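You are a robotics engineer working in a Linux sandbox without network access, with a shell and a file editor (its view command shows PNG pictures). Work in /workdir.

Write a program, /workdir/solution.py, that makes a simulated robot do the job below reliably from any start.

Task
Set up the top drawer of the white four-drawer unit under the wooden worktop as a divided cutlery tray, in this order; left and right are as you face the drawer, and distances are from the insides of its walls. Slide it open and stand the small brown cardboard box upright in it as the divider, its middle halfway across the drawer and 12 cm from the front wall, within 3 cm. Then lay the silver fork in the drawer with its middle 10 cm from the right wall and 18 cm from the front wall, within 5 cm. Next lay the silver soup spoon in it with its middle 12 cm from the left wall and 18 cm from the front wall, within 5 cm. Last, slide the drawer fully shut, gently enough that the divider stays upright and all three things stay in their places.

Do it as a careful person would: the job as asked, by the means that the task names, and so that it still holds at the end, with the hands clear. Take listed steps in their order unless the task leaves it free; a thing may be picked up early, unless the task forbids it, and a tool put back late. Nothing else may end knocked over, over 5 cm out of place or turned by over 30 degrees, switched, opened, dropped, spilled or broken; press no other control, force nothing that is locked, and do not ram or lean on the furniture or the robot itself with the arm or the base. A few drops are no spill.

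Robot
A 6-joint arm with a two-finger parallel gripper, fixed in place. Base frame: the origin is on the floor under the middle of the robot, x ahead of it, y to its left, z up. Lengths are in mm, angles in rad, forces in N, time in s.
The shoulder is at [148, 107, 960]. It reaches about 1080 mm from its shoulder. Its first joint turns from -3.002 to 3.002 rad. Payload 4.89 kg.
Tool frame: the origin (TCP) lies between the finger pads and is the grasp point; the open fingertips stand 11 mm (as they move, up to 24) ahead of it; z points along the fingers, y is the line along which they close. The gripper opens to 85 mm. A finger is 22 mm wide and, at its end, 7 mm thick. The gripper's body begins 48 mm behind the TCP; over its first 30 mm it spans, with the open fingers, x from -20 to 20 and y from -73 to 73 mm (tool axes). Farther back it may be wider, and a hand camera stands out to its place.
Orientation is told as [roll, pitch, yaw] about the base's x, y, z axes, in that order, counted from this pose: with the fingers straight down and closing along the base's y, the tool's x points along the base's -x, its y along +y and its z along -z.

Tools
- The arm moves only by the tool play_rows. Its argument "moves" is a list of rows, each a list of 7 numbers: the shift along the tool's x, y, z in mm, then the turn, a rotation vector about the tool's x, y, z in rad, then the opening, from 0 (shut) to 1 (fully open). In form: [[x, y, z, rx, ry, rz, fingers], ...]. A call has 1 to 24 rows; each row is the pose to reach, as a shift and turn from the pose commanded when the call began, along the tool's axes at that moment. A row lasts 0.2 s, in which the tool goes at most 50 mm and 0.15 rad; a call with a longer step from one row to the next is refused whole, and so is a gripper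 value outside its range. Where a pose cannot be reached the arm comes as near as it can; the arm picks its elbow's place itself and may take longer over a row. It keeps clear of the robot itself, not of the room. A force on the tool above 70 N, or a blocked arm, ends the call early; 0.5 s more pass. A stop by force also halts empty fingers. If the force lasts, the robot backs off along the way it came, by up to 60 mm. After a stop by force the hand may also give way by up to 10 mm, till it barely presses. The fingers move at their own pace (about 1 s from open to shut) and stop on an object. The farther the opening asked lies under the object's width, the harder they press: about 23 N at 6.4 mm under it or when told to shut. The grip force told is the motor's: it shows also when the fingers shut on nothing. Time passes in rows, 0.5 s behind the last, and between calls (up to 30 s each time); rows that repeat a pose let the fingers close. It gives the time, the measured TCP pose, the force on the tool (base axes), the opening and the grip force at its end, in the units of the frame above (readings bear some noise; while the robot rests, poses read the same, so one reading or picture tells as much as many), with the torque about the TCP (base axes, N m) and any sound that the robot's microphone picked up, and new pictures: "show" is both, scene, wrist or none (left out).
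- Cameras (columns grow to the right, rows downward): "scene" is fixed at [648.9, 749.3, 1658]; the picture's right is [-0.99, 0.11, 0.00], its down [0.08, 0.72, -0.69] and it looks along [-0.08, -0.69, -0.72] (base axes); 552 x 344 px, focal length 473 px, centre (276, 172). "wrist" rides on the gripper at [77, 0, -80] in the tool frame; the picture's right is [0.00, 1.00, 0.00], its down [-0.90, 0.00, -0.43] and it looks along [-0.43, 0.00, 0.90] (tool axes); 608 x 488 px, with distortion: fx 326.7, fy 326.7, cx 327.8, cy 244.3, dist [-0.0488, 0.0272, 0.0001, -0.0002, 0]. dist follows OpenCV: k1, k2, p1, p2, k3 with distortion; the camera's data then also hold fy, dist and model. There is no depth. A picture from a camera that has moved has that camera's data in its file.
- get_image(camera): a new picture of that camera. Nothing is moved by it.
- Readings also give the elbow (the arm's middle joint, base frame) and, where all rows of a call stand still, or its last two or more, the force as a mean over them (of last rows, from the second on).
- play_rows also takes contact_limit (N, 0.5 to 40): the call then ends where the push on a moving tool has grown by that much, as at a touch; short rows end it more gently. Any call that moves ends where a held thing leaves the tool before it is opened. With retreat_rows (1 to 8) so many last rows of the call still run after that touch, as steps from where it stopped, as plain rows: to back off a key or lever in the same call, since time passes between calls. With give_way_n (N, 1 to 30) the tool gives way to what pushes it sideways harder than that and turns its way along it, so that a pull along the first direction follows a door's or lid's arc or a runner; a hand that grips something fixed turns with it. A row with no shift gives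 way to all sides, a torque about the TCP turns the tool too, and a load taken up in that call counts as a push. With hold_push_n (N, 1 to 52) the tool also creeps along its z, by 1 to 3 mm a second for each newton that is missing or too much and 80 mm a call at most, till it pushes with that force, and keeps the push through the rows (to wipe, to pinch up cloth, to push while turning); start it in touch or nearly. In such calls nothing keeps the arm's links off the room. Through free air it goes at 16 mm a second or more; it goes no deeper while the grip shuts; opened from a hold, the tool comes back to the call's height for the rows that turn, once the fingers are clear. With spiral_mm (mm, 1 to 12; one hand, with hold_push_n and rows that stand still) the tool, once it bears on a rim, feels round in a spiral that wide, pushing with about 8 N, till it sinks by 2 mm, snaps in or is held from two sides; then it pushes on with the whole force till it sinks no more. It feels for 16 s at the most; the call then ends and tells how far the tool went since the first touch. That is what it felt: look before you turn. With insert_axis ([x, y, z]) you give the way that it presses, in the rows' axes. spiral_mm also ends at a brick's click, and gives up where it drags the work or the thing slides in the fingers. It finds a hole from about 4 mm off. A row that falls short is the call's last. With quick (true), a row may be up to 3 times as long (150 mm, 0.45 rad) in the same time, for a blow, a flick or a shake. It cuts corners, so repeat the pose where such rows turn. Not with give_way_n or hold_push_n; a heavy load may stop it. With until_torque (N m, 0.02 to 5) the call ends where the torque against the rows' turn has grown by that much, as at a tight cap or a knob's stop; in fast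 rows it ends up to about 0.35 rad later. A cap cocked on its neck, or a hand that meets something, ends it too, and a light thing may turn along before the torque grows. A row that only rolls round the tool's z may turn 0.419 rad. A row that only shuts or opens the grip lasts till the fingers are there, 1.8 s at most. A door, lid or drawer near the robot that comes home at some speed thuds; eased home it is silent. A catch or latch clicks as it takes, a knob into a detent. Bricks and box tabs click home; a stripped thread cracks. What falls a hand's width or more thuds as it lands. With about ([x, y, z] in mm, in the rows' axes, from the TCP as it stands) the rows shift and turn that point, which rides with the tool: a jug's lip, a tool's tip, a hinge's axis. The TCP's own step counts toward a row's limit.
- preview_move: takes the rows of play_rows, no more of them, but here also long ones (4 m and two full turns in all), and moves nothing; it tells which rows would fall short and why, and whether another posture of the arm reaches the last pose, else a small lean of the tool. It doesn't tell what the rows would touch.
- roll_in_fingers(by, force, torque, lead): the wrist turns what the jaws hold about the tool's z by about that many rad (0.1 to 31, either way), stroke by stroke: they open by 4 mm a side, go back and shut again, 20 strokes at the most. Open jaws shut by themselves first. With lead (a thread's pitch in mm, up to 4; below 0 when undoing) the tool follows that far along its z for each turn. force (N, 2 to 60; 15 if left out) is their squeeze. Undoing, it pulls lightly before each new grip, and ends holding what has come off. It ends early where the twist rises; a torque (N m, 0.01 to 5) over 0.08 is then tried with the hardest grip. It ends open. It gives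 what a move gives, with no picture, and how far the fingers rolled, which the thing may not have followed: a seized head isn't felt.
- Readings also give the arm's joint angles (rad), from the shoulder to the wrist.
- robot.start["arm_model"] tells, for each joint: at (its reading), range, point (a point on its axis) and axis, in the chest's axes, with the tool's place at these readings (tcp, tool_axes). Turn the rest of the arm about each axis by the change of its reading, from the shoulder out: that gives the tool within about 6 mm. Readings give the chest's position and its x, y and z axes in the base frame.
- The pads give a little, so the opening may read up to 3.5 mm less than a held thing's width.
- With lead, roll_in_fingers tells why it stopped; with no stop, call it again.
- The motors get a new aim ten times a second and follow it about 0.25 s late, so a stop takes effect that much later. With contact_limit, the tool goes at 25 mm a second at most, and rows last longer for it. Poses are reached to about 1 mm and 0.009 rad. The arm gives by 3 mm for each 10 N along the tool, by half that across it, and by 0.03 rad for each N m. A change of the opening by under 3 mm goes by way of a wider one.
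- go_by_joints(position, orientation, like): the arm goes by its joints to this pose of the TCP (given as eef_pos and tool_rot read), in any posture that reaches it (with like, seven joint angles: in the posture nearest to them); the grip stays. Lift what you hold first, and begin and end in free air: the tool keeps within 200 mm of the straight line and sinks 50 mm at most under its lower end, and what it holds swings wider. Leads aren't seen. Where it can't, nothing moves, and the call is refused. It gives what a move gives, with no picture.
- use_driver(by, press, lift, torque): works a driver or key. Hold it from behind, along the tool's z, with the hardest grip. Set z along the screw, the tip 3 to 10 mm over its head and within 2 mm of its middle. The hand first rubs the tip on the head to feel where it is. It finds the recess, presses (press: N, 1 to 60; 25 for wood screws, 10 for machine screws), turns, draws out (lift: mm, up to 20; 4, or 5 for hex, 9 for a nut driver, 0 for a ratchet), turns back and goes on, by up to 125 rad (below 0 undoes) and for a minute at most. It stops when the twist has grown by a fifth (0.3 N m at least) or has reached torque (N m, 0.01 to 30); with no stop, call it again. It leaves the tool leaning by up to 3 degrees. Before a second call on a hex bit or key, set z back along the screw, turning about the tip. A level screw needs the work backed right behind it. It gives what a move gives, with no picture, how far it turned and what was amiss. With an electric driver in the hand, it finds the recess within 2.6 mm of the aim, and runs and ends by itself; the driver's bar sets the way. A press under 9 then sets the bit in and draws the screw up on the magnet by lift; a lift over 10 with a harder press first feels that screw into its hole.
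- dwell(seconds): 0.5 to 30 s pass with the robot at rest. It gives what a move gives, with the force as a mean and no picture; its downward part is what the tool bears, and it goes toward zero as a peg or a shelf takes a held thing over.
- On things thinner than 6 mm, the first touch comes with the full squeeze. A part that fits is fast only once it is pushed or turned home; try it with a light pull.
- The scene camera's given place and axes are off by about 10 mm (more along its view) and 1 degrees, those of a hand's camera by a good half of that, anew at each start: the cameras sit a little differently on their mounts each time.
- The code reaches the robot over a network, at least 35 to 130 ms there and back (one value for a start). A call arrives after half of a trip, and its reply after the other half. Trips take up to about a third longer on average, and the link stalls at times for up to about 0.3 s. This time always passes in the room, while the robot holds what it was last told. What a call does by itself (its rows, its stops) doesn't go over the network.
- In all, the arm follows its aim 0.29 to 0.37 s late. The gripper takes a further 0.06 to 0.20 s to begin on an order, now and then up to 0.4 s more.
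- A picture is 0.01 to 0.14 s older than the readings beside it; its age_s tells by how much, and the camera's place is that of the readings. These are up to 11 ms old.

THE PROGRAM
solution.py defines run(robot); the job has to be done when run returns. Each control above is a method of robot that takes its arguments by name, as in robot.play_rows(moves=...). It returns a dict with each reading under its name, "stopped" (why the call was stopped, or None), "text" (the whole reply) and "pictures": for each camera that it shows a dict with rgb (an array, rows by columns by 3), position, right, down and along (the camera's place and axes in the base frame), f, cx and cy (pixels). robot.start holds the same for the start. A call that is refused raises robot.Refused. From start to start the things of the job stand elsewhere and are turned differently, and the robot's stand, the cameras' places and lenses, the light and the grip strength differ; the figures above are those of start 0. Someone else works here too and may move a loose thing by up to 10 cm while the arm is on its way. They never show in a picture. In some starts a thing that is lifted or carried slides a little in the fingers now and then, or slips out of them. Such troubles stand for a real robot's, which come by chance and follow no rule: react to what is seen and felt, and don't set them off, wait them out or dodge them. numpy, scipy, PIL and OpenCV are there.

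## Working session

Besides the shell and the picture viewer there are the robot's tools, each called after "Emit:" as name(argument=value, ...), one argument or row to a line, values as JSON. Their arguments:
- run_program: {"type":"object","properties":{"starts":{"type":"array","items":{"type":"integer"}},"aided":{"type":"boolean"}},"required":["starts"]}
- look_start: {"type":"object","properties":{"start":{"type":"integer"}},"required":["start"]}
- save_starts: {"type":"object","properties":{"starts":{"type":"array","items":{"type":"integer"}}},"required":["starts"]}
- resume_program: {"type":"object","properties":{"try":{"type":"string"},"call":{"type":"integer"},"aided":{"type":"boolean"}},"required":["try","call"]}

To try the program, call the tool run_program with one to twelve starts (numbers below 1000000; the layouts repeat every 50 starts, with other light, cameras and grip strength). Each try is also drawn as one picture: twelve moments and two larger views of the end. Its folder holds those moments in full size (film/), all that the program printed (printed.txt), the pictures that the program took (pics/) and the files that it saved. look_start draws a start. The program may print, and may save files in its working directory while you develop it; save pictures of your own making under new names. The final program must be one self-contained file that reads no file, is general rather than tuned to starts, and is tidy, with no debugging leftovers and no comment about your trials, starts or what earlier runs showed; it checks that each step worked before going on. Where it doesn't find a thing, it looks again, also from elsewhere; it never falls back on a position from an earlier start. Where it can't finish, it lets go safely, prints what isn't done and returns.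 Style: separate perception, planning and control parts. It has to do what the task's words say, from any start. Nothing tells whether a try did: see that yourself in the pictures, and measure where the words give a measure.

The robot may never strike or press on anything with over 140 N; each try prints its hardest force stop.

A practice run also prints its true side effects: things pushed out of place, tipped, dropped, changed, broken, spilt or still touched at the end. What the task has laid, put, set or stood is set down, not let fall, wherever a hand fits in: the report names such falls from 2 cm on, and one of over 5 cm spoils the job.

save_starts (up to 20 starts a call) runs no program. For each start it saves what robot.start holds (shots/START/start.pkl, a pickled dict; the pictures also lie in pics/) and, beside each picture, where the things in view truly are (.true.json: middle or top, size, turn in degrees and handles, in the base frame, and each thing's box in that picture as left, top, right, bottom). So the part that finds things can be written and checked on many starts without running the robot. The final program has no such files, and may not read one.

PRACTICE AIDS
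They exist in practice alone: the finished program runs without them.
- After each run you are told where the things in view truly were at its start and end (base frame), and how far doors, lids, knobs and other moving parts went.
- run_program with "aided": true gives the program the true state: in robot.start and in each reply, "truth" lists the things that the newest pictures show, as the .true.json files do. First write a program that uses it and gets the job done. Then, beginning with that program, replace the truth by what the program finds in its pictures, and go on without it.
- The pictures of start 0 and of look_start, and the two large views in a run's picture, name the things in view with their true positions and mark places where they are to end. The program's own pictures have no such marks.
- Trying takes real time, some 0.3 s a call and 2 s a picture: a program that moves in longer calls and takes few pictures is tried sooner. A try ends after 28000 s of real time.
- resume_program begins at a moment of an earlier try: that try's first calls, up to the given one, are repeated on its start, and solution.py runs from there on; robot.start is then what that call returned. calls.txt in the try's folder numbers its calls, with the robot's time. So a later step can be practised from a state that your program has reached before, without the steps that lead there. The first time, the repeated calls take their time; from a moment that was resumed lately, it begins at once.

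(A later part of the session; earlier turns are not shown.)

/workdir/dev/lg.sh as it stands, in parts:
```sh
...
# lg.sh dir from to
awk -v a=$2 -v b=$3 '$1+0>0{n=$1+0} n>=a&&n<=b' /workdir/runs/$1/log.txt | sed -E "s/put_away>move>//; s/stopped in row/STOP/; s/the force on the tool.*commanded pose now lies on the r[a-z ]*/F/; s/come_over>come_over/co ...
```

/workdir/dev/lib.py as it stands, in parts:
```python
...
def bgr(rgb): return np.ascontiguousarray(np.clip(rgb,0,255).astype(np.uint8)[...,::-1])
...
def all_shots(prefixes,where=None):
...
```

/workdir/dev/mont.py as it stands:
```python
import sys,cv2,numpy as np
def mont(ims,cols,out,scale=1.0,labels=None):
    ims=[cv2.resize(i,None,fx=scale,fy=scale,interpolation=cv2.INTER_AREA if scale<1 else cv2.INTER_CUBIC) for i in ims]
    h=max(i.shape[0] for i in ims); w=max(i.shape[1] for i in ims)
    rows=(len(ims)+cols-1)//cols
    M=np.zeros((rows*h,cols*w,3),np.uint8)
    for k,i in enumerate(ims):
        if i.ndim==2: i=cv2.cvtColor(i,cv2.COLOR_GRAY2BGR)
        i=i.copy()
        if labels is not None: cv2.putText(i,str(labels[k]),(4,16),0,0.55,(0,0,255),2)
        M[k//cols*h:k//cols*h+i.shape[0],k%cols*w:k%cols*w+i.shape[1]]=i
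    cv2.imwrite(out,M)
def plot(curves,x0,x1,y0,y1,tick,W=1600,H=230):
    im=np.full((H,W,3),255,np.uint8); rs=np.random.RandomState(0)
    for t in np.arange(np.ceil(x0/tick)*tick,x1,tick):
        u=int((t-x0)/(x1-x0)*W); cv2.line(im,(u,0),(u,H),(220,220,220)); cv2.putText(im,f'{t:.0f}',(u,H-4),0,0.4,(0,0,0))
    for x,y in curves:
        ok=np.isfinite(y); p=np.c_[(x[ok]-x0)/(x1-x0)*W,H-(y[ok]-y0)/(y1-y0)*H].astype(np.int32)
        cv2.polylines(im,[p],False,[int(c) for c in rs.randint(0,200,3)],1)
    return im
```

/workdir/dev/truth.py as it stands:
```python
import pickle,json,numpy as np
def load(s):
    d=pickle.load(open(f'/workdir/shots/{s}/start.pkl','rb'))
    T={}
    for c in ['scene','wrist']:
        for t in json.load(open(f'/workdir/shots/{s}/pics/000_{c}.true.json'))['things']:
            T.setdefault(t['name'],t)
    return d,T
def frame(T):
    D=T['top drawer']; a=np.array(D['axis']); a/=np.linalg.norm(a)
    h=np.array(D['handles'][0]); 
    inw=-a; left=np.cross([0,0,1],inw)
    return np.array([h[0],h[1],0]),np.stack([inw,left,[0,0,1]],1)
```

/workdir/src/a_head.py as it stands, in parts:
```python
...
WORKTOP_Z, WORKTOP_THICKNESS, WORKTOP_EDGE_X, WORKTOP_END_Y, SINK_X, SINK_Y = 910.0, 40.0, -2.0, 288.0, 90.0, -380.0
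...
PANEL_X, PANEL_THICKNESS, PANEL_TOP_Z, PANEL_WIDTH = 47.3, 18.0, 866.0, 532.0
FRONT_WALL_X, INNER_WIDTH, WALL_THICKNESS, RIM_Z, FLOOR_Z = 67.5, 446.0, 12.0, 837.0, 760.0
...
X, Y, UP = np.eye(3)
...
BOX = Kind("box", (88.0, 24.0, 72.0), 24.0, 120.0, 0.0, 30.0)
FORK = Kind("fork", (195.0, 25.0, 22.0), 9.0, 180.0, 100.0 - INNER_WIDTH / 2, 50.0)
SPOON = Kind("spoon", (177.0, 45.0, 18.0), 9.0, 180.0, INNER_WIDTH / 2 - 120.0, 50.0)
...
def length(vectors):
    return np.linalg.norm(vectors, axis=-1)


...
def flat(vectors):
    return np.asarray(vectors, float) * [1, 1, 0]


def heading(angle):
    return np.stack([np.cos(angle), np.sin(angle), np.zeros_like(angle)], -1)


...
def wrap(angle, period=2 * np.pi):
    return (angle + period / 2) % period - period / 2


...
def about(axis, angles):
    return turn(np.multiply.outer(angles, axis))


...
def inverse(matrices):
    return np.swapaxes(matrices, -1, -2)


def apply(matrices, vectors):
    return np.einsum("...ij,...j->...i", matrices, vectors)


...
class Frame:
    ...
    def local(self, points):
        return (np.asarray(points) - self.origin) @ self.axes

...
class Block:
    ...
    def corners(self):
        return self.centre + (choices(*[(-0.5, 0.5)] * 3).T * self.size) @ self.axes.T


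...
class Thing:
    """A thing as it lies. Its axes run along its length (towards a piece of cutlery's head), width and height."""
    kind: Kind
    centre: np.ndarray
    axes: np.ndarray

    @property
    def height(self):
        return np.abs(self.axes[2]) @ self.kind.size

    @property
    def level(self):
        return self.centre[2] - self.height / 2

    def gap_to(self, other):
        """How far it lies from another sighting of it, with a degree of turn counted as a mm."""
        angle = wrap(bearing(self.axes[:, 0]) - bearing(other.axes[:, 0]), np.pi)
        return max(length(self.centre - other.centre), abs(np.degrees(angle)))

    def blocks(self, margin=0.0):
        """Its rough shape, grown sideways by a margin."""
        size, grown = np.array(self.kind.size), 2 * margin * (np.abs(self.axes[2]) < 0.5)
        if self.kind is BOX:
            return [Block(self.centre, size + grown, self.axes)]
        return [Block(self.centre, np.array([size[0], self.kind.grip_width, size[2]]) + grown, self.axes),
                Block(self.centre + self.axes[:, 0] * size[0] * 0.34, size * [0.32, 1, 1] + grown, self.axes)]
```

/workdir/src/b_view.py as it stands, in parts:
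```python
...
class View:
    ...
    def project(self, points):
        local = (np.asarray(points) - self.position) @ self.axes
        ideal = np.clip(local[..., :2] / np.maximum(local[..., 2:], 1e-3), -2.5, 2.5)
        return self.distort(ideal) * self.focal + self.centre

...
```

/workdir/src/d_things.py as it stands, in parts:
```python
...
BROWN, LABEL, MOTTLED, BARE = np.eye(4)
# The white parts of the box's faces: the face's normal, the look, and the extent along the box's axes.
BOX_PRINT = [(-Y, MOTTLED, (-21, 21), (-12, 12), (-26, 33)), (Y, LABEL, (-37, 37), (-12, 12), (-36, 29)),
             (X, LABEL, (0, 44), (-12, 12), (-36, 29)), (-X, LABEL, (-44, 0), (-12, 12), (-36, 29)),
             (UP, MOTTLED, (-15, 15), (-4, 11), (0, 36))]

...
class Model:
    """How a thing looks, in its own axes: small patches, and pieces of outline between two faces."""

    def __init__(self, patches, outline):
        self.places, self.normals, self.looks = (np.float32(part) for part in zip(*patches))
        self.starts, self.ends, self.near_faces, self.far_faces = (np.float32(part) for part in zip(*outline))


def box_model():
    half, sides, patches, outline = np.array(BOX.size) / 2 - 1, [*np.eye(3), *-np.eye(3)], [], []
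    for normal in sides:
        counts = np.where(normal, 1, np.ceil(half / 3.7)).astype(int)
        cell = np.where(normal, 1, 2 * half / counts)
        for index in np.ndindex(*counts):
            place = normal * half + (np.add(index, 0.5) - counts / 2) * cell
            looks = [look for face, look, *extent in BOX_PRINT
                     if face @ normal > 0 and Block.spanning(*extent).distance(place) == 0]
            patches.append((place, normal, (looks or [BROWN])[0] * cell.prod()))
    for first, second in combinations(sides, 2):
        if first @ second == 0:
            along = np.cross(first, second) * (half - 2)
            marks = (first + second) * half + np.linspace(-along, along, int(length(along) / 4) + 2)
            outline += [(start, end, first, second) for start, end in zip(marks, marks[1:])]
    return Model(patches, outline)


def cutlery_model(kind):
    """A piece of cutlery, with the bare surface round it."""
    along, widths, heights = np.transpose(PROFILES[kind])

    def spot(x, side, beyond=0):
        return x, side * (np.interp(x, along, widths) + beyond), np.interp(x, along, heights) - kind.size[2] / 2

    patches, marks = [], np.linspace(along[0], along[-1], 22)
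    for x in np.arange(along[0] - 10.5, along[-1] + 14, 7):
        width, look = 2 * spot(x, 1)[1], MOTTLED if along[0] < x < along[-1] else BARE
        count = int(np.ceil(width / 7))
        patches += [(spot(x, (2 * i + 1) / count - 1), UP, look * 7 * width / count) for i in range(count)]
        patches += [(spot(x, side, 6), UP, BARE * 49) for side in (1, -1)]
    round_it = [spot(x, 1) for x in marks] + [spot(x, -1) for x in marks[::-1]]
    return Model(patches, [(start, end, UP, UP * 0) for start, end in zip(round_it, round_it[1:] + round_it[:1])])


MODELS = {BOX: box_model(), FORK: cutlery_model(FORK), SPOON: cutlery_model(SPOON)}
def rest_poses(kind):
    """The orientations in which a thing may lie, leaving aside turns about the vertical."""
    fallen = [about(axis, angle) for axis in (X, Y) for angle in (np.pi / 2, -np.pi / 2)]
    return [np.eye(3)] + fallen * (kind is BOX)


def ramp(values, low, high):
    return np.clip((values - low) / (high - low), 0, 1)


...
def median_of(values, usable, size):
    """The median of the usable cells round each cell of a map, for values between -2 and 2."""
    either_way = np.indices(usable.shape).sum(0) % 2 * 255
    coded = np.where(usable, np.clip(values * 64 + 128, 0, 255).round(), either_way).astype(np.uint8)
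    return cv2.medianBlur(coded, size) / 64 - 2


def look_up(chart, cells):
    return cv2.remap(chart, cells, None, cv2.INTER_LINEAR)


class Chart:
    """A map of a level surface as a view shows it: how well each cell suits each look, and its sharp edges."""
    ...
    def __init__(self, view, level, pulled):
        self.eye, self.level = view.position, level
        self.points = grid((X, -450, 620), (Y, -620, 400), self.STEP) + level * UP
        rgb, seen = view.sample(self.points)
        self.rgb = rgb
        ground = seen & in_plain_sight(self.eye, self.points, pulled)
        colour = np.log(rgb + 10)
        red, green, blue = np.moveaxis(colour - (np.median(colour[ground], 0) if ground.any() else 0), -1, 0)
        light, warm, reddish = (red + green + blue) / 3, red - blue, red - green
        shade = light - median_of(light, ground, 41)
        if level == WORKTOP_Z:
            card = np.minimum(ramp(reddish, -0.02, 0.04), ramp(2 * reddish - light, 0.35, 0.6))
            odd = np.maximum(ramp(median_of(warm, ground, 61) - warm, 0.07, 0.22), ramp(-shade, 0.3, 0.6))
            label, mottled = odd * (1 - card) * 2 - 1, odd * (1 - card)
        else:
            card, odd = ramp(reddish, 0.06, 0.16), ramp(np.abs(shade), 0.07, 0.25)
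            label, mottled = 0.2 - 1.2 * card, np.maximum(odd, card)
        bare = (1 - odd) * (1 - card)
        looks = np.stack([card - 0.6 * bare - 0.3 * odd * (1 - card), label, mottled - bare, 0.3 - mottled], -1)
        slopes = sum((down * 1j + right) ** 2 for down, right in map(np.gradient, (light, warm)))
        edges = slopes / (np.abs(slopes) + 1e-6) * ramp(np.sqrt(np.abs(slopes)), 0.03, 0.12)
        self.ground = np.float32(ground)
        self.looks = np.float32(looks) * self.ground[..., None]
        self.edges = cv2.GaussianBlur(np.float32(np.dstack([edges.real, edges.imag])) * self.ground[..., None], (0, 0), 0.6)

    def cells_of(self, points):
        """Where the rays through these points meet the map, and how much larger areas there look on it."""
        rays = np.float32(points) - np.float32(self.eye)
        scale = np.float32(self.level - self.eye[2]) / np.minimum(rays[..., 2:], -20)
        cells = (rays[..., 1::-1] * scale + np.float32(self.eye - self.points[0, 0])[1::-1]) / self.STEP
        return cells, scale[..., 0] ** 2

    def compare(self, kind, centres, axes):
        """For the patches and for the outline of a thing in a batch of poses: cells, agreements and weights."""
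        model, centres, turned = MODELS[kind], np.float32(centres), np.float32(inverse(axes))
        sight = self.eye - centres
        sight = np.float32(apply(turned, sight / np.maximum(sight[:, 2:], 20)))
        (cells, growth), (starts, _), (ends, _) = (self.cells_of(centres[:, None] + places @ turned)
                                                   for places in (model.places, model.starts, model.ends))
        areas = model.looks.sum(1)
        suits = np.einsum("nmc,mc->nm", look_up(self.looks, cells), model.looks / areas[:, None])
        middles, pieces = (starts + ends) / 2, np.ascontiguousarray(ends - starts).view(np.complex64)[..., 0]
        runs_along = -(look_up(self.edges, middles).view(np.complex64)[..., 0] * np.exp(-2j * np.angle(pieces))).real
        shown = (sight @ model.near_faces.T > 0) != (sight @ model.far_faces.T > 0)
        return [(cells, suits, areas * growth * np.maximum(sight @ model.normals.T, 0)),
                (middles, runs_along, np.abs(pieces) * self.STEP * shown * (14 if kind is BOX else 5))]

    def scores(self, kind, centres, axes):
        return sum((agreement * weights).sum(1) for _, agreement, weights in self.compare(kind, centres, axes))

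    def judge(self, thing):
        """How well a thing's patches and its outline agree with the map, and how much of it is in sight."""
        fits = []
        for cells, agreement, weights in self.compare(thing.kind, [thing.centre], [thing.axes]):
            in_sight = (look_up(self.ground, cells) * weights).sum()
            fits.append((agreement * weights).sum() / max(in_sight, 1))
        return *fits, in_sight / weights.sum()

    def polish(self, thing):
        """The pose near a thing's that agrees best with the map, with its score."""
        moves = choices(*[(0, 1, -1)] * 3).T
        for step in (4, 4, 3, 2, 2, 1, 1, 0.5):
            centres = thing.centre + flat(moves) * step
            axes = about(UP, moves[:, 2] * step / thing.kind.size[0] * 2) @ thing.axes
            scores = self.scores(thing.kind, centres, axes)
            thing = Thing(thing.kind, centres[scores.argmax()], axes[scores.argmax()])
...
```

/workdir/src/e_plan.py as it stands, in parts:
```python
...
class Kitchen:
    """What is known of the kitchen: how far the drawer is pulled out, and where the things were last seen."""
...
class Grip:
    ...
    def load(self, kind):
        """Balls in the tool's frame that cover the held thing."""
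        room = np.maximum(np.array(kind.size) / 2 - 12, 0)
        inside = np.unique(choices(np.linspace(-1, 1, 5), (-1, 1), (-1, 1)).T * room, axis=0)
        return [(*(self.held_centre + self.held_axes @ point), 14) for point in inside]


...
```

```bash
cd /workdir && python - <<'E'
s=open('src/d_things.py').read()
s=s.replace('''BOX_PRINT = [(-Y, MOTTLED, (-21, 21), (-12, 12), (-26, 33)), (Y, LABEL, (-37, 37), (-12, 12), (-36, 29)),
             (X, LABEL, (0, 44), (-12, 12), (-36, 29)), (-X, LABEL, (-44, 0), (-12, 12), (-36, 29)),
             (UP, MOTTLED, (-15, 15), (-4, 11), (0, 36))]''','''BOX_PRINT = [(-Y, LABEL, (-22, 22), (-12, 12), (17, 33)), (-Y, MOTTLED, (-29, 29), (-12, 12), (0, 14)),
             (-Y, MOTTLED, (-17, 17), (-12, 12), (-26, 0)), (UP, MOTTLED, (-15, 15), (-4, 11), (0, 36)),
             (Y, LABEL, (-37, 37), (-12, 12), (-36, 29)), (X, LABEL, (0, 44), (-12, 12), (-36, 29)),
             (-X, LABEL, (-44, 0), (-12, 12), (-36, 29))]''')
i=s.index('    def cells_of')
s=s[:i]+'''    def cells_of(self, points):
        """Where the rays through these points meet the map, and how much larger areas there look on it."""
        rays = np.float32(points) - np.float32(self.eye)
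        scale = np.float32(self.level - self.eye[2]) / np.minimum(rays[..., 2:], -20)
        cells = (rays[..., 1::-1] * scale + np.float32(self.eye - self.points[0, 0])[1::-1]) / self.STEP
        return cells, scale[..., 0] ** 2

    def sight_lines(self, centres, axes):
        sight = self.eye - centres
        return np.float32(apply(inverse(axes), sight / np.maximum(sight[:, 2:], 20)))

    def match_patches(self, model, centres, axes, looks):
        """For a model's patches in a batch of poses: their cells, how well these suit, and how much they count."""
        cells, growth = self.cells_of(np.float32(centres[:, None]) + model.places @ np.float32(inverse(axes)))
        facing = np.maximum(self.sight_lines(centres, axes) @ model.normals.T, 0)
        return cells, np.einsum("nmc,mc->nm", look_up(looks, cells), model.looks), model.areas * growth * facing

    def match_outline(self, model, centres, axes):
        """The same for the pieces of its outline."""
        starts, ends = (self.cells_of(centres[:, None] + places @ inverse(axes))[0] for places in model.pieces)
        middles, runs, sight = (starts + ends) / 2, (ends - starts) @ [1, 1j], self.sight_lines(centres, axes)
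        across = look_up(self.edges, middles) @ [1, 1j] * np.exp(-2j * np.angle(runs))
        shown = (sight @ model.faces[0].T > 0) != (sight @ model.faces[1].T > 0)
        return middles, -across.real, np.abs(runs) * self.STEP * shown * model.outline_width

    def matches(self, kind, centres, axes):
        model, centres, axes = MODELS[kind], np.array(centres), np.array(axes)
        return self.match_patches(model, centres, axes, self.looks), self.match_outline(model, centres, axes)

    def scores(self, kind, centres, axes):
        return sum((suits * counts).sum(1) for _, suits, counts in self.matches(kind, centres, axes))

    def score(self, thing):
        return self.scores(thing.kind, [thing.centre], [thing.axes])[0]

    def judge(self, thing):
        """How well a thing's patches and its outline agree with the map, and what share of it is in sight."""
        fits = []
        for cells, suits, counts in self.matches(thing.kind, [thing.centre], [thing.axes]):
            in_sight = (look_up(self.ground, cells) * counts).sum()
            fits.append((suits * counts).sum() / max(in_sight, 1))
        return *fits, in_sight / counts.sum()

    def shows(self, thing, share):
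        patches, outline, in_sight = self.judge(thing)
        if thing.kind is BOX:
            return in_sight > share and outline + 0.3 * patches > 0.46
        return in_sight > share and outline > 0.42 and patches > 0.36

    def polish(self, thing, steps=(4, 4, 4, 3, 3, 2, 2, 2, 1, 1, 1, 0.5)):
        """The pose near a thing's that agrees best with the map."""
        moves = np.r_[[np.zeros(3)], np.eye(3), -np.eye(3)]
        for step in steps:
            centres = thing.centre + (flat(moves) * step) @ about(UP, thing.bearing).T
            axes = about(UP, moves[:, 2] * step / thing.kind.size[0] * 2) @ thing.axes
            best = self.scores(thing.kind, centres, axes).argmax()
            thing = Thing(thing.kind, centres[best], axes[best])
        return thing

    def candidates(self, kind):
        """The poses in which a thing agrees best with the map."""
        look, reach, skip, turns = (BROWN, 12, 3, 24) if kind is BOX else (MOTTLED, 1.5, 2, 60)
        promise = (blur(np.maximum(self.looks @ look, 0), reach) * blur(length(self.edges), reach))[::skip, ::skip]
        best_cells = np.argsort(-promise, axis=None)[:min(700, (promise > 0.003).sum())]
        spots, looks, found = self.points[::skip, ::skip].reshape(-1, 3)[best_cells], blur(self.looks, skip / 2), []
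        for pose in rest_poses(kind) if len(spots) else []:
            centres = spots + (self.eye - spots) * (np.abs(pose[2]) @ kind.size / 2) / (self.eye[2] - self.level)
            options = about(UP, np.arange(turns) * 2 * np.pi / turns) @ pose
            scores = np.array([np.prod(self.match_patches(MODELS[kind], centres, axes[None], looks)[1:], 0).sum(1)
                               for axes in options])
            for _ in range(8):
                option, spot = np.unravel_index(scores.argmax(), scores.shape)
                found.append(self.polish(Thing(kind, centres[spot], options[option])))
                alike = length(options - options[option]).max(1) < 0.4
                scores[np.ix_(alike, length(centres - centres[spot]) < 15)] = -np.inf
        return found

    def blank(self, thing):
        """Take a thing that has been found off the map."""
        for block in thing.blocks(3):
            hull = cv2.convexHull(self.cells_of(block.corners())[0].round().astype(np.int32))
            for layer in (self.ground, self.looks, self.edges):
                cv2.fillConvexPoly(layer, hull, 0)


def mistakable(thing, others, chart, known):
    """Whether a piece of cutlery might as well be the other one, for all that is seen and known."""
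    def near(other):
        return length(other.centre - thing.centre) < 110

    rivals = [other for other in others if {thing.kind, other.kind} == {FORK, SPOON} and near(other)
              and near(known.get(other.kind, other)) and abs(np.sin(other.bearing - thing.bearing)) < 0.2
              and abs((other.centre - thing.centre) @ thing.axes[:, 1]) < 8]
    return any(chart.score(other) > 0.9 * chart.score(thing) for other in rivals)


def find_things(view, kitchen):
    """The things that a view shows beyond doubt, on the worktop or in the drawer."""
    found = {}
    for level in (WORKTOP_Z, FLOOR_Z):
        chart = Chart(view, level, kitchen.pulled)
        options = [thing for kind in (BOX, FORK, SPOON) for thing in chart.candidates(kind)]
        for thing in sorted(options, key=chart.score, reverse=True):
            if thing.kind not in found and chart.shows(thing, 0.7):
                if not mistakable(thing, options, chart, kitchen.things | found):
                    found[thing.kind] = thing
                chart.blank(thing)
    return found


def still_there(view, thing, kitchen):
    """Whether a close view, which may show only part of a thing, shows it where it was."""
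    chart = Chart(view, thing.level, kitchen.pulled)
    seen = chart.polish(thing, steps=(2, 2, 1, 1))
    return chart.judge(seen)
'''
s=s.replace('''    def __init__(self, patches, outline):
        self.places, self.normals, self.looks = (np.float32(part) for part in zip(*patches))
        self.starts, self.ends, self.near_faces, self.far_faces = (np.float32(part) for part in zip(*outline))''','''    def __init__(self, patches, outline, outline_width):
        self.places, self.normals, self.looks, self.areas = (np.float32(part) for part in zip(*patches))
        self.pieces, self.faces = np.split(np.swapaxes(outline, 0, 1), 2)
        self.outline_width = outline_width''')
s=s.replace("(looks or [BROWN])[0] * cell.prod())","(looks or [BROWN])[0], cell.prod())")
s=s.replace("    return Model(patches, outline)\n","    return Model(patches, outline, 14)\n")
s=s.replace("look * 7 * width / count)","look, 7 * width / count)").replace("BARE * 49)","BARE, 49)")
s=s.replace("round_it[1:] + round_it[:1])])","round_it[1:] + round_it[:1])], 5)")
s=s.replace('''def look_up(chart''','''def blur(chart, cells):
    return cv2.GaussianBlur(np.float32(chart), (0, 0), cells)


def look_up(chart''')
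s=s.replace("cv2.GaussianBlur(np.float32(np.dstack([edges.real, edges.imag])) * self.ground[..., None], (0, 0), 0.6)","blur(np.dstack([edges.real, edges.imag]) * ground[..., None], 0.6)")
s=s.replace("if level == WORKTOP_Z:","if level > PANEL_TOP_Z:")
open('src/d_things.py','w').write(s)
s=open('src/a_head.py').read()
s=s.replace('''    def gap_to(self, other):
        """How far it lies from another sighting of it, with a degree of turn counted as a mm."""
        angle = wrap(bearing(self.axes[:, 0]) - bearing(other.axes[:, 0]), np.pi)
''','''    @property
    def lengthwise(self):
        """The longer of its level axes."""
        return self.axes[:, 2 if abs(self.axes[2, 0]) > 0.5 else 0]

    @property
    def bearing(self):
        return bearing(self.lengthwise)

    def gap_to(self, other):
        """How far it lies from another sighting of it, with a degree of turn counted as a mm."""
        angle = wrap(self.bearing - other.bearing, np.pi)
''')
open('src/a_head.py','w').write(s)
E
cd dev && cat > t16.py <<'E'
from lib import *
S=[r for r in all_shots(tuple(sys.argv[4].split(',')),sys.argv[1].split(','))]
t0=time.time(); res=[]
for r in S[int(sys.argv[3])::int(sys.argv[2])]:
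    F=find_things(r['view'],Kitchen(r['pulled']))
    for k in (BOX,FORK,SPOON):
        t=r['things'].get(k); f=F.get(k); j=None
        if t is not None and r['tilt'][k]<30:
            lev=910. if t.centre[2]>880 else 760.; c=Chart(r['view'],lev,r['pulled']); j=c.judge(c.polish(t,(2,2,1,1)))
        res.append(dict(id=r['id'],where=r['where'],kind=k.name,t=t and (t.centre,t.axes,r['tilt'][k]),f=f and (f.centre,f.axes),j=j))
print(time.time()-t0,len(res)//3)
pickle.dump(res,open(f'../view/fnd{sys.argv[3]}.pkl','wb'))
E
cat > t17.py <<'E'
from lib import *
res=[r for f in glob.glob('../view/fnd?.pkl') for r in pickle.load(open(f,'rb'))]
def J(j): return '/'.join(f'{x:.2f}' for x in j) if j else ''
for kind in ('box','fork','spoon'):
    D=[]; miss=[]
    for r in res:
        if r['kind']!=kind: continue
        if r['f']:
            if not r['t']: print('FALSE',kind,r['id'],r['f'][0].round()); continue
            d=(r['f'][0]-r['t'][0])@r['t'][1]; a=np.degrees(wrap(bearing(r['f'][1][:,0])-bearing(r['t'][1][:,0]),np.pi if kind=='box' else 2*np.pi))
            if length(d)>10 or abs(a)>6: print('WRONG',kind,r['id'],d.round(),round(a),r['f'][1][2].round())
            else: D.append([*d[:2],a])
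        elif r['t'] and (r['j'] is None or r['j'][2]>.75): miss.append(r['id']+' '+J(r['j']))
    print(kind,len(D),np.percentile(np.abs(D),[50,95,100],axis=0).T.round(1).tolist(),'missed',miss)
import collections
sv=collections.defaultdict(set)
for r in res:
    if 'survey' in r['where']:
        sv[r['id'].split(':')[0]]|={r['kind']} if r['f'] else set()
print({k:{'box','fork','spoon'}-v for k,v in sv.items() if len(v)<3})
E
export OMP_NUM_THREADS=1 OPENBLAS_NUM_THREADS=1; (python t16.py survey,come_over,search 2 0 010,011 & python t16.py survey,come_over,search 2 1 010,011; wait); python t17.py
```

```text
370.90228724479675 110
391.9244019985199 110
WRONG box 011_0:22 [ -5.  24. -23.] 3 [ 0. -1.  0.]
WRONG box 011_5:44 [ -1. -20.   1.] 0 [0. 0. 1.]
box 149 [[0.6, 1.7, 5.0], [0.7, 2.2, 3.5], [0.0, 2.1, 3.9]] missed ['010_7:4 -0.12/0.70/1.00']
fork 123 [[1.3, 4.3, 8.7], [0.5, 3.3, 4.4], [0.4, 1.2, 2.1]] missed ['011_0:9 0.49/0.63/0.79', '011_8:1 0.27/0.23/1.00', '011_8:3 0.31/0.52/1.00', '011_8:9 0.44/0.54/1.00', '011_20:27 0.35/0.47/1.00']
WRONG spoon 011_5:2 [ 351. -128.    0.] 72 [0. 0. 1.]
spoon 118 [[1.3, 3.6, 8.7], [1.0, 4.1, 5.9], [0.7, 2.6, 3.9]] missed ['010_12:38 0.45/0.65/0.83', '010_12:37 0.54/0.81/0.80']
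{'011_43': {'spoon'}}
```

```bash
cd /workdir/dev && cat > v7.py <<'E'
from lib import *
ids=sys.argv[1].split(',')
S={r['id']:r for r in all_shots(tuple({i[:3] for i in ids}),None) if r['id'] in ids}
ims=[]
for i in ids:
    r=S[i]; im=bgr(r['pic']['rgb']); F=find_things(r['view'],Kitchen(r['pulled']))
    for k,t in F.items():
        c=Chart(r['view'],t.level,r['pulled']); print(i,k.name,t.centre.round(),np.round(c.judge(t),2),round(c.score(t)), 'truth', k in r['things'] and (np.round(c.judge(r['things'][k]),2),round(c.score(r['things'][k]))))
        for b in t.blocks(): cv2.polylines(im,[cv2.convexHull(r['view'].project(b.corners()).round().astype(np.int32))],True,{BOX:(255,255,0),FORK:(0,255,0),SPOON:(255,0,255)}[k])
    ims.append(im)
mont(ims,3,'../view/a.png',1.0,ids)
E
python v7.py 011_0:22,011_5:44,011_5:2,011_0:9,011_8:9,011_20:27
```

```text
011_0:22 fork [-122. -123.  771.] [0.46 0.62 1.  ] 4614 truth (array([0.4 , 0.58, 1.  ]), 4052)
011_0:22 box [-187.   23.  772.] [0.36 0.45 0.71] 3227 truth (array([0.56, 0.77, 0.6 ]), 3977)
011_5:44 spoon [-119.  104.  769.] [0.48 0.71 1.  ] 4736 truth (array([0.44, 0.64, 1.  ]), 4323)
011_5:44 box [-180.   20.  796.] [0.3  0.39 1.  ] 3328 truth (array([0.18, 0.51, 0.89]), 3035)
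011_5:2 fork [ 66. -13. 921.] [0.64 0.78 0.76] 4523 truth (array([0.63, 0.76, 0.75]), 4415)
011_5:2 spoon [419.  83. 919.] [0.48 0.43 0.7 ] 2791 truth (array([-0.01, -0.  ,  0.  ]), -1)
011_0:9 box [ 100. -103.  946.] [0.72 0.74 1.  ] 7026 truth (array([0.7 , 0.72, 1.  ]), 6804)
011_8:9 box [ 97. -71. 946.] [0.67 0.65 1.  ] 8517 truth (array([0.59, 0.58, 1.  ]), 7539)
```

View /workdir/view/a.png

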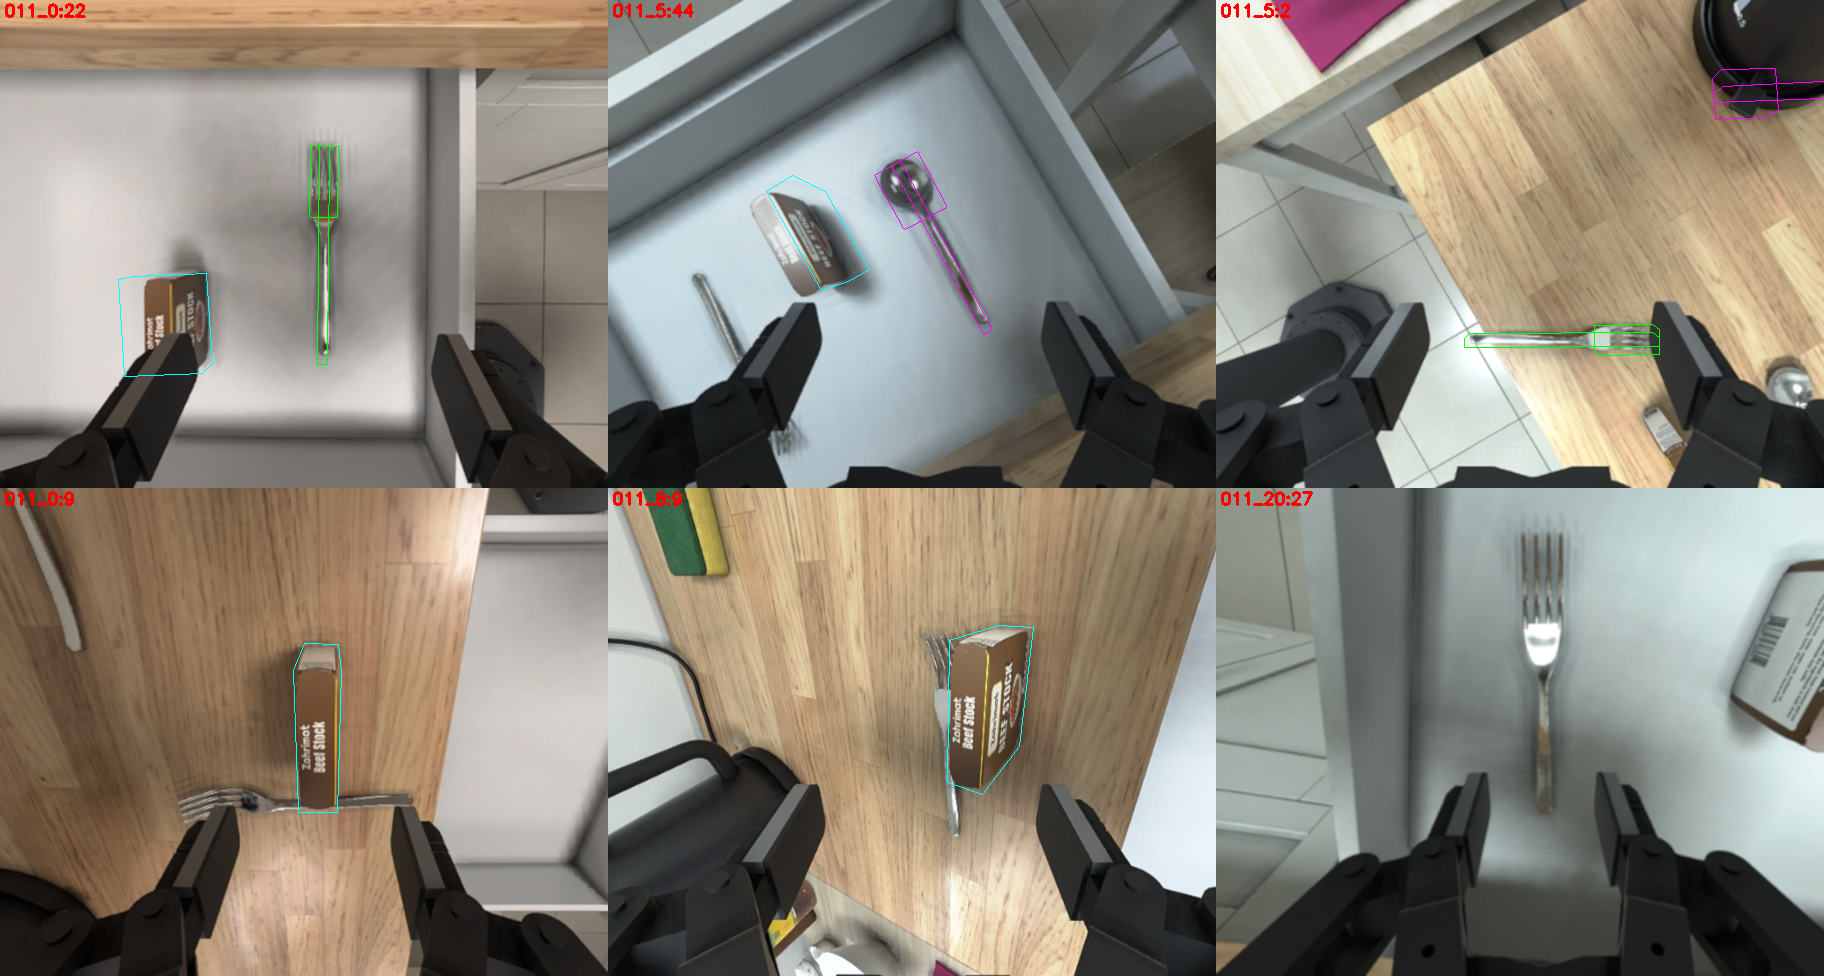

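```bash
cd /workdir && python - <<'E'
s=open('src/d_things.py').read()
s=s.replace('''            odd = np.maximum(ramp(median_of(warm, ground, 61) - warm, 0.07, 0.22), ramp(-shade, 0.3, 0.6))
''','''            odd = np.max([ramp(median_of(warm, ground, 61) - warm, 0.07, 0.22), ramp(-shade, 0.3, 0.6),
                          ramp(-light, 0.8, 1.1)], axis=0)
''')
s=s.replace('''    def shows(self, thing, share):
        patches, outline, in_sight = self.judge(thing)
        if thing.kind is BOX:
            return in_sight > share and outline + 0.3 * patches > 0.46
        return in_sight > share and outline > 0.42 and patches > 0.36

''','')
s=s.replace('''            if thing.kind not in found and chart.shows(thing, 0.7):
                if not mistakable(thing, options, chart, kitchen.things | found):
                    found[thing.kind] = thing
                chart.blank(thing)
''','''            patches, outline, in_sight = chart.judge(thing)
            if thing.kind not in found and outline > 0.46 and patches > (0.1 if thing.kind is BOX else 0.36):
                if in_sight > 0.7 and not mistakable(thing, options, chart, kitchen.things | found):
                    found[thing.kind] = thing
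                if in_sight > 0.3:
                    chart.blank(thing)
''')
s=s.replace("return Model(patches, outline, 14)","return Model(patches, outline, 18)")
open('src/d_things.py','w').write(s)
E
cd dev && cat > t18.py <<'E'
from lib import *
import collections
rs=np.random.RandomState(0); rows=collections.defaultdict(list)
for r in all_shots(('010','011'),['come_over','take']):
    if r['width']<30 or not r['things']: continue
    tcp=r['f'].local(r['pose'][0]); k,t=min(r['things'].items(),key=lambda kt:length(flat(kt[1].centre-tcp))+abs(kt[1].centre[2]-tcp[2])*.1+(0 if (kt[0] is BOX)==('box' in r.get('what','')) else 0))
    if r['tilt'][k]>30: continue
    lev=910. if t.centre[2]>880 else 760.; t.centre[2]=lev+k.size[2]/2
    h=tcp[2]-lev-(55 if k is BOX else 24); stage='hover' if h>75 else 'mid' if h>25 else 'low'
    c=Chart(r['view'],lev,r['pulled'])
    def test(e):
        s=c.polish(e,(3,3,2,2,1,1)); return (*c.judge(s),s.gap_to(e))
    wrong=[]
    for _ in range(12):
        a=rs.uniform(0,7) if _%2 else t.bearing+rs.choice([0,np.pi])+rs.normal()*.05
        wrong.append(test(Thing(k,t.centre+heading(np.array(a))*rs.uniform(20,100),about(UP,rs.normal()*.15*(_%2))@t.axes)))
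    rows[k.name,stage].append((r['id'],test(t),wrong))
pickle.dump(dict(rows),open('../view/still.pkl','wb'))
for key,R in sorted(rows.items()):
    T=np.array([r[1] for r in R]); W=np.array([w for r in R for w in r[2]])
    print(key,len(R),'true min/5%: patch',np.percentile(T[:,0],[0,10]).round(2),'edge',np.percentile(T[:,1],[0,10]).round(2),'cover',np.percentile(T[:,2],[0,50]).round(2),'gap',np.percentile(T[:,3],[90,100]).round(1))
    ok=lambda A:(A[:,0]+A[:,1]>.65)&(A[:,3]<8)
    print('    pass true',ok(T).mean().round(2),'wrong along',ok(W[::2]).mean().round(2),'wrong any',ok(W[1::2]).mean().round(2),[(r[0],np.round(r[1],2).tolist()) for r,o in zip(R,ok(T)) if not o][:4])
E
python t18.py
```

```text
('box', 'hover') 15 true min/5%: patch [0.48 0.56] edge [0.6  0.62] cover [1. 1.] gap [1.4 2. ]
    pass true 1.0 wrong along 0.02 wrong any 0.0 []
('box', 'low') 15 true min/5%: patch [0.15 0.24] edge [0.42 0.47] cover [0.76 0.84] gap [3. 3.]
    pass true 1.0 wrong along 0.04 wrong any 0.0 []
('box', 'mid') 13 true min/5%: patch [0.44 0.45] edge [0.52 0.53] cover [1. 1.] gap [1.4 2. ]
    pass true 1.0 wrong along 0.01 wrong any 0.0 []
('fork', 'hover') 17 true min/5%: patch [0.36 0.48] edge [0.48 0.56] cover [0.85 1.  ] gap [3.2 5. ]
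    pass true 1.0 wrong along 0.22 wrong any 0.02 []
('fork', 'low') 17 true min/5%: patch [0.19 0.25] edge [0.46 0.47] cover [0.64 0.88] gap [6. 8.]
    pass true 0.94 wrong along 0.4 wrong any 0.05 [('011_28:19', [0.5, 0.66, 1.0, 8.0])]
('fork', 'mid') 12 true min/5%: patch [0.19 0.44] edge [0.45 0.55] cover [0.85 1.  ] gap [3.1 4. ]
    pass true 0.92 wrong along 0.29 wrong any 0.03 [('011_20:28', [0.19, 0.45, 1.0, 2.0])]
('spoon', 'hover') 24 true min/5%: patch [0.43 0.51] edge [0.5  0.55] cover [0.84 1.  ] gap [3.9 8. ]
    pass true 1.0 wrong along 0.01 wrong any 0.0 []
('spoon', 'low') 24 true min/5%: patch [0. 0.] edge [0. 0.] cover [0.   0.85] gap [4. 5.]
    pass true 0.71 wrong along 0.12 wrong any 0.0 [('011_30:25', [0.0, 0.0, 0.0, 0.0]), ('011_43:25', [0.0, 0.0, 0.0, 0.0]), ('011_43:29', [0.0, 0.0, 0.0, 0.0]), ('011_49:36', [0.0, 0.0, 0.0, 0.0])]
('spoon', 'mid') 20 true min/5%: patch [0.43 0.45] edge [0.42 0.49] cover [0.85 1.  ] gap [5.  5.7]
    pass true 1.0 wrong along 0.01 wrong any 0.01 []
```

```bash
cd /workdir && python - <<'E'
s=open('src/d_things.py').read()
i=s.index('def still_there')
s=s[:i]+'''def has_moved(view, thing, kitchen):
    """Whether a close view, which may show only part of a thing, shows that it isn't where it was."""
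    chart = Chart(view, thing.level, kitchen.pulled)
    if chart.judge(thing)[2] < 0.4:
        return False
    slid = [replace(thing, centre=thing.centre + shift * thing.lengthwise) for shift in (0, -25, 25, -50, 50)]
    seen = max(map(chart.polish, slid), key=chart.score)
    return sum(chart.judge(seen)[:2]) < 0.55 or seen.gap_to(thing) > 11


'''
open('src/d_things.py','w').write(s)
E
cd dev && cat > t18.py <<'E'
from lib import *
import collections
rs=np.random.RandomState(0); rows=collections.defaultdict(list)
_C=Chart; cache={}
def Chart(v,l,p):
    if cache.get('k')!=(id(v),l): cache.update(k=(id(v),l),c=_C(v,l,p),v=v)
    return cache['c']
for r in all_shots(('010','011'),['come_over','take']):
    if r['width']<30 or not r['things']: continue
    tcp=r['f'].local(r['pose'][0]); k,t=min(r['things'].items(),key=lambda kt:length(flat(kt[1].centre-tcp))+abs(kt[1].centre[2]-tcp[2])*.1)
    if r['tilt'][k]>30: continue
    lev=910. if t.centre[2]>880 else 760.; t.centre[2]=lev+k.size[2]/2
    h=tcp[2]-lev-(55 if k is BOX else 24); stage='hover' if h>75 else 'mid' if h>25 else 'low'
    if stage=='mid': continue
    K=Kitchen(r['pulled']); wrong=[]
    for _ in range(8):
        a=rs.uniform(0,7) if _%2 else t.bearing+rs.choice([0,np.pi])+rs.normal()*.05
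        wrong.append(has_moved(r['view'],Thing(k,t.centre+heading(np.array(a))*rs.uniform(20,100),about(UP,rs.normal()*.15*(_%2))@t.axes),K))
    rows[k.name,stage].append((r['id'],has_moved(r['view'],t,K),wrong))
for key,R in sorted(rows.items()):
    W=np.array([w for r in R for w in r[2]])
    print(key,len(R),'false alarms',[r[0] for r in R if r[1]],'caught along',W[::2].mean().round(2),'any',W[1::2].mean().round(2))
E
python t18.py
```

```text
('box', 'hover') 15 false alarms [] caught along 1.0 any 0.97
('box', 'low') 15 false alarms [] caught along 0.82 any 0.57
('fork', 'hover') 17 false alarms [] caught along 0.99 any 0.96
('fork', 'low') 17 false alarms ['010_12:20'] caught along 0.91 any 0.82
('spoon', 'hover') 24 false alarms [] caught along 0.99 any 0.95
('spoon', 'low') 24 false alarms ['010_7:22'] caught along 0.69 any 0.55
```

```bash
cd /workdir; for s in 5 30 43 49; do echo "== $s"; grep -E "PLAN spoon|shot .*(take|search)|take [0-9]+ .* w [0-9]\.[0-9]+ " runs/011_start$s/log.txt | awk '/PLAN spoon/{p=1} p' | sed -E "s/\('(fork|stock)', [^)]*\),? ?//g; s/put_away>//; s/wrist //; s/F \[[^]]*\]//" | cut -c1-130 | awk '!/shot/ || /search/ || ++n%3==0' | head -24; done
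```

```text
== 5
  PLAN spoon lean49 roll0 skew24 w57 pick [228.6, -230.6, 934.0] place [120.5, 125.5, 934.0] goal [130.0, 120.0, 919.0]
75 150.2 move>take 1  pos [228.9, -230.3, 936.4]  w 4.1 ff 28.0  
80 shot 26 search>look_at [('soup ', [232.3, -237.3, 919.0], 81, 4)]
  PLAN spoon lean49 roll0 skew24 w57 pick [229.4, -226.7, 934.0] place [120.5, 125.5, 934.0] goal [130.0, 120.0, 919.0]
84 shot 28 move>take [('soup ', [232.3, -237.3, 919.0], 81, 4)]
89 176.3 move>take 1  pos [229.0, -226.5, 936.4]  w 3.9 ff 27.8  
94 shot 30 search>look_at [('soup ', [233.3, -236.3, 919.0], 88, 17)]
  PLAN spoon lean30 roll0 skew48 w85 pick [230.0, -249.6, 936.3] place [-110.2, 104.0, 786.3] goal [-122.5, 104.0, 769.0]
102 shot 33 move>take [('soup ', [233.3, -236.3, 919.0], 88, 17)]
103 202.9 move>take 1  pos [230.7, -248.9, 938.0]  w 3.2 ff 26.9  
108 shot 34 search>look_at [('soup ', [227.3, -233.2, 919.0], 110, 17)]
  PLAN spoon lean38 roll0 skew0 w43 pick [219.6, -212.2, 935.7] place [-144.9, 104.0, 785.7] goal [-122.5, 104.0, 769.0]
117 227.9 move>take 1  pos [219.4, -212.6, 936.8]  w 6.4 ff 31.2  
118 229.6 move>take 5  pos [215.0, -197.8, 981.2]  w 6.4 ff 31.4  
119 shot 38 move>take [('soup ', [221.3, -219.2, 964.0], 111, 11)]
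129 shot 41 search>look_at [('soup ', [-123.4, 103.1, 769.0], -179, 17)]
131 shot 42 check_tray>search>look_at [('soup ', [-123.4, 103.1, 769.0], -179, 17)]
133 shot 43 check_tray>search>look_at [('soup ', [-123.4, 103.1, 769.0], -179, 17)]
135 shot 44 check_tray>search>look_at [('soup ', [-123.4, 103.1, 769.0], -179, 17)]
== 30
  PLAN spoon lean44 roll0 skew48 w85 pick [161.3, -248.1, 934.9] place [122.4, -204.4, 934.9] goal [130.0, -200.0, 919.0]
74 143.4 move>take 1  pos [160.7, -248.0, 937.3]  w 2.0 ff 29.0  
79 shot 26 search>look_at [('soup ', [164.4, -238.8, 919.0], 70, 13)]
  PLAN spoon lean30 roll0 skew48 w85 pick [160.9, -240.2, 936.3] place [-126.5, 104.0, 786.3] goal [-122.8, 104.0, 769.0]
83 shot 28 move>take [('soup ', [164.4, -238.8, 919.0], 70, 13)]
88 169.0 move>take 1  pos [160.8, -239.6, 937.3]  w 2.4 ff 29.0  
93 shot 30 search>look_at [('soup ', [165.4, -237.8, 919.0], 50, 13)]
  PLAN spoon lean30 roll0 skew24 w57 pick [162.0, -239.5, 936.3] place [-126.5, 104.0, 786.3] goal [-122.8, 104.0, 769.0]
101 shot 33 move>take [('soup ', [165.4, -237.8, 919.0], 50, 13)]
102 193.9 move>take 1  pos [162.1, -238.1, 937.5]  w 2.5 ff 28.8  
107 shot 34 search>look_at [('soup ', [164.4, -236.8, 919.0], 52, 13)]
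  PLAN spoon lean30 roll0 skew24 w57 pick [161.1, -238.6, 936.3] place [-126.5, 104.0, 786.3] goal [-122.8, 104.0, 769.0]
116 218.6 move>take 1  pos [161.5, -239.1, 937.7]  w 2.2 ff 29.2  
121 shot 38 search>look_at [('soup ', [167.4, -237.8, 919.0], 56, 13)]
  PLAN spoon lean30 roll0 skew24 w57 pick [155.3, -253.1, 936.3] place [-142.5, 104.0, 786.3] goal [-122.8, 104.0, 769.0]
125 shot 40 move>take [('soup ', [167.4, -237.8, 919.0], 56, 13)]
130 243.5 move>take 1  pos [155.3, -253.3, 938.3]  w 8.5 ff 34.8  
131 245.1 move>take 5  pos [145.1, -258.9, 980.4]  w 8.5 ff 34.3  
142 shot 45 search>look_at [('soup ', [-122.0, 105.9, 769.0], 5, 17)]
144 shot 46 check_tray>search>look_at [('soup ', [-122.0, 105.9, 769.0], 5, 17)]
146 shot 47 check_tray>search>look_at [('soup ', [-122.0, 105.9, 769.0], 5, 17)]
148 shot 48 check_tray>search>look_at [('soup ', [-122.0, 105.9, 769.0], 5, 17)]
== 43
  PLAN spoon lean38 roll0 skew60 w85 pick [363.1, -254.4, 935.7] place [-143.4, 104.0, 785.7] goal [-121.0, 104.0, 769.0]
75 150.7 move>take 1  pos [362.6, -254.9, 937.2]  w 2.6 ff 16.3  
81 shot 26 search>look_at [('soup ', [380.0, -236.7, 919.0], 50, 13)]
  PLAN spoon lean38 roll0 skew24 w57 pick [363.9, -251.7, 935.7] place [-143.4, 104.0, 785.7] goal [-121.0, 104.0, 769.0]
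86 shot 28 move>take [('soup ', [380.0, -236.7, 919.0], 50, 13)]
91 181.4 move>take 1  pos [364.1, -251.2, 937.9]  w 8.1 ff 20.6  
92 183.2 move>take 5  pos [349.9, -258.7, 978.5]  w 8.1 ff 20.9  
104 shot 33 search>look_at [('soup ', [-122.4, 106.2, 769.0], 6, 17)]
106 shot 34 check_tray>search>look_at [('soup ', [-122.4, 106.2, 769.0], 6, 17)]
108 shot 35 check_tray>search>look_at [('soup ', [-122.4, 106.2, 769.0], 6, 17)]
110 shot 36 check_tray>search>look_at [('soup ', [-122.4, 106.2, 769.0], 6, 17)]
== 49
  PLAN spoon lean49 roll0 skew60 w85 pick [277.6, -245.2, 934.0] place [120.5, -274.5, 934.0] goal [130.0, -280.0, 919.0]
105 202.2 move>take 1  pos [276.7, -244.9, 936.2]  w 7.5 ff 41.7  
106 203.9 move>take 5  pos [260.9, -233.3, 978.0]  w 7.5 ff 41.3  
107 shot 37 move>take [('soup ', [273.3, -244.8, 961.0], -41, 17)]
116 shot 40 search>look_at [('soup ', [135.4, -283.9, 919.0], -34, 13)]
  PLAN spoon lean10 roll0 skew0 w43 pick [135.0, -283.6, 935.5] place [-122.5, 104.0, 785.5] goal [-122.0, 104.0, 769.0]
125 236.1 move>take 1  pos [135.4, -283.3, 936.7]  w 7.1 ff 41.5  
126 237.9 move>take 5  pos [132.5, -281.4, 979.9]  w 7.1 ff 40.8  
127 shot 44 move>take [('soup ', [132.4, -281.9, 963.0], -36, 12)]
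137 shot 47 search>look_at [('soup ', [-123.0, 102.9, 769.0], -2, 13)]
139 shot 48 check_tray>search>look_at [('soup ', [-123.0, 102.9, 769.0], -2, 13)]
141 shot 49 check_tray>search>look_at [('soup ', [-123.0, 102.9, 769.0], -2, 13)]
143 shot 50 check_tray>search>look_at [('soup ', [-123.0, 102.9, 769.0], -2, 13)]
```

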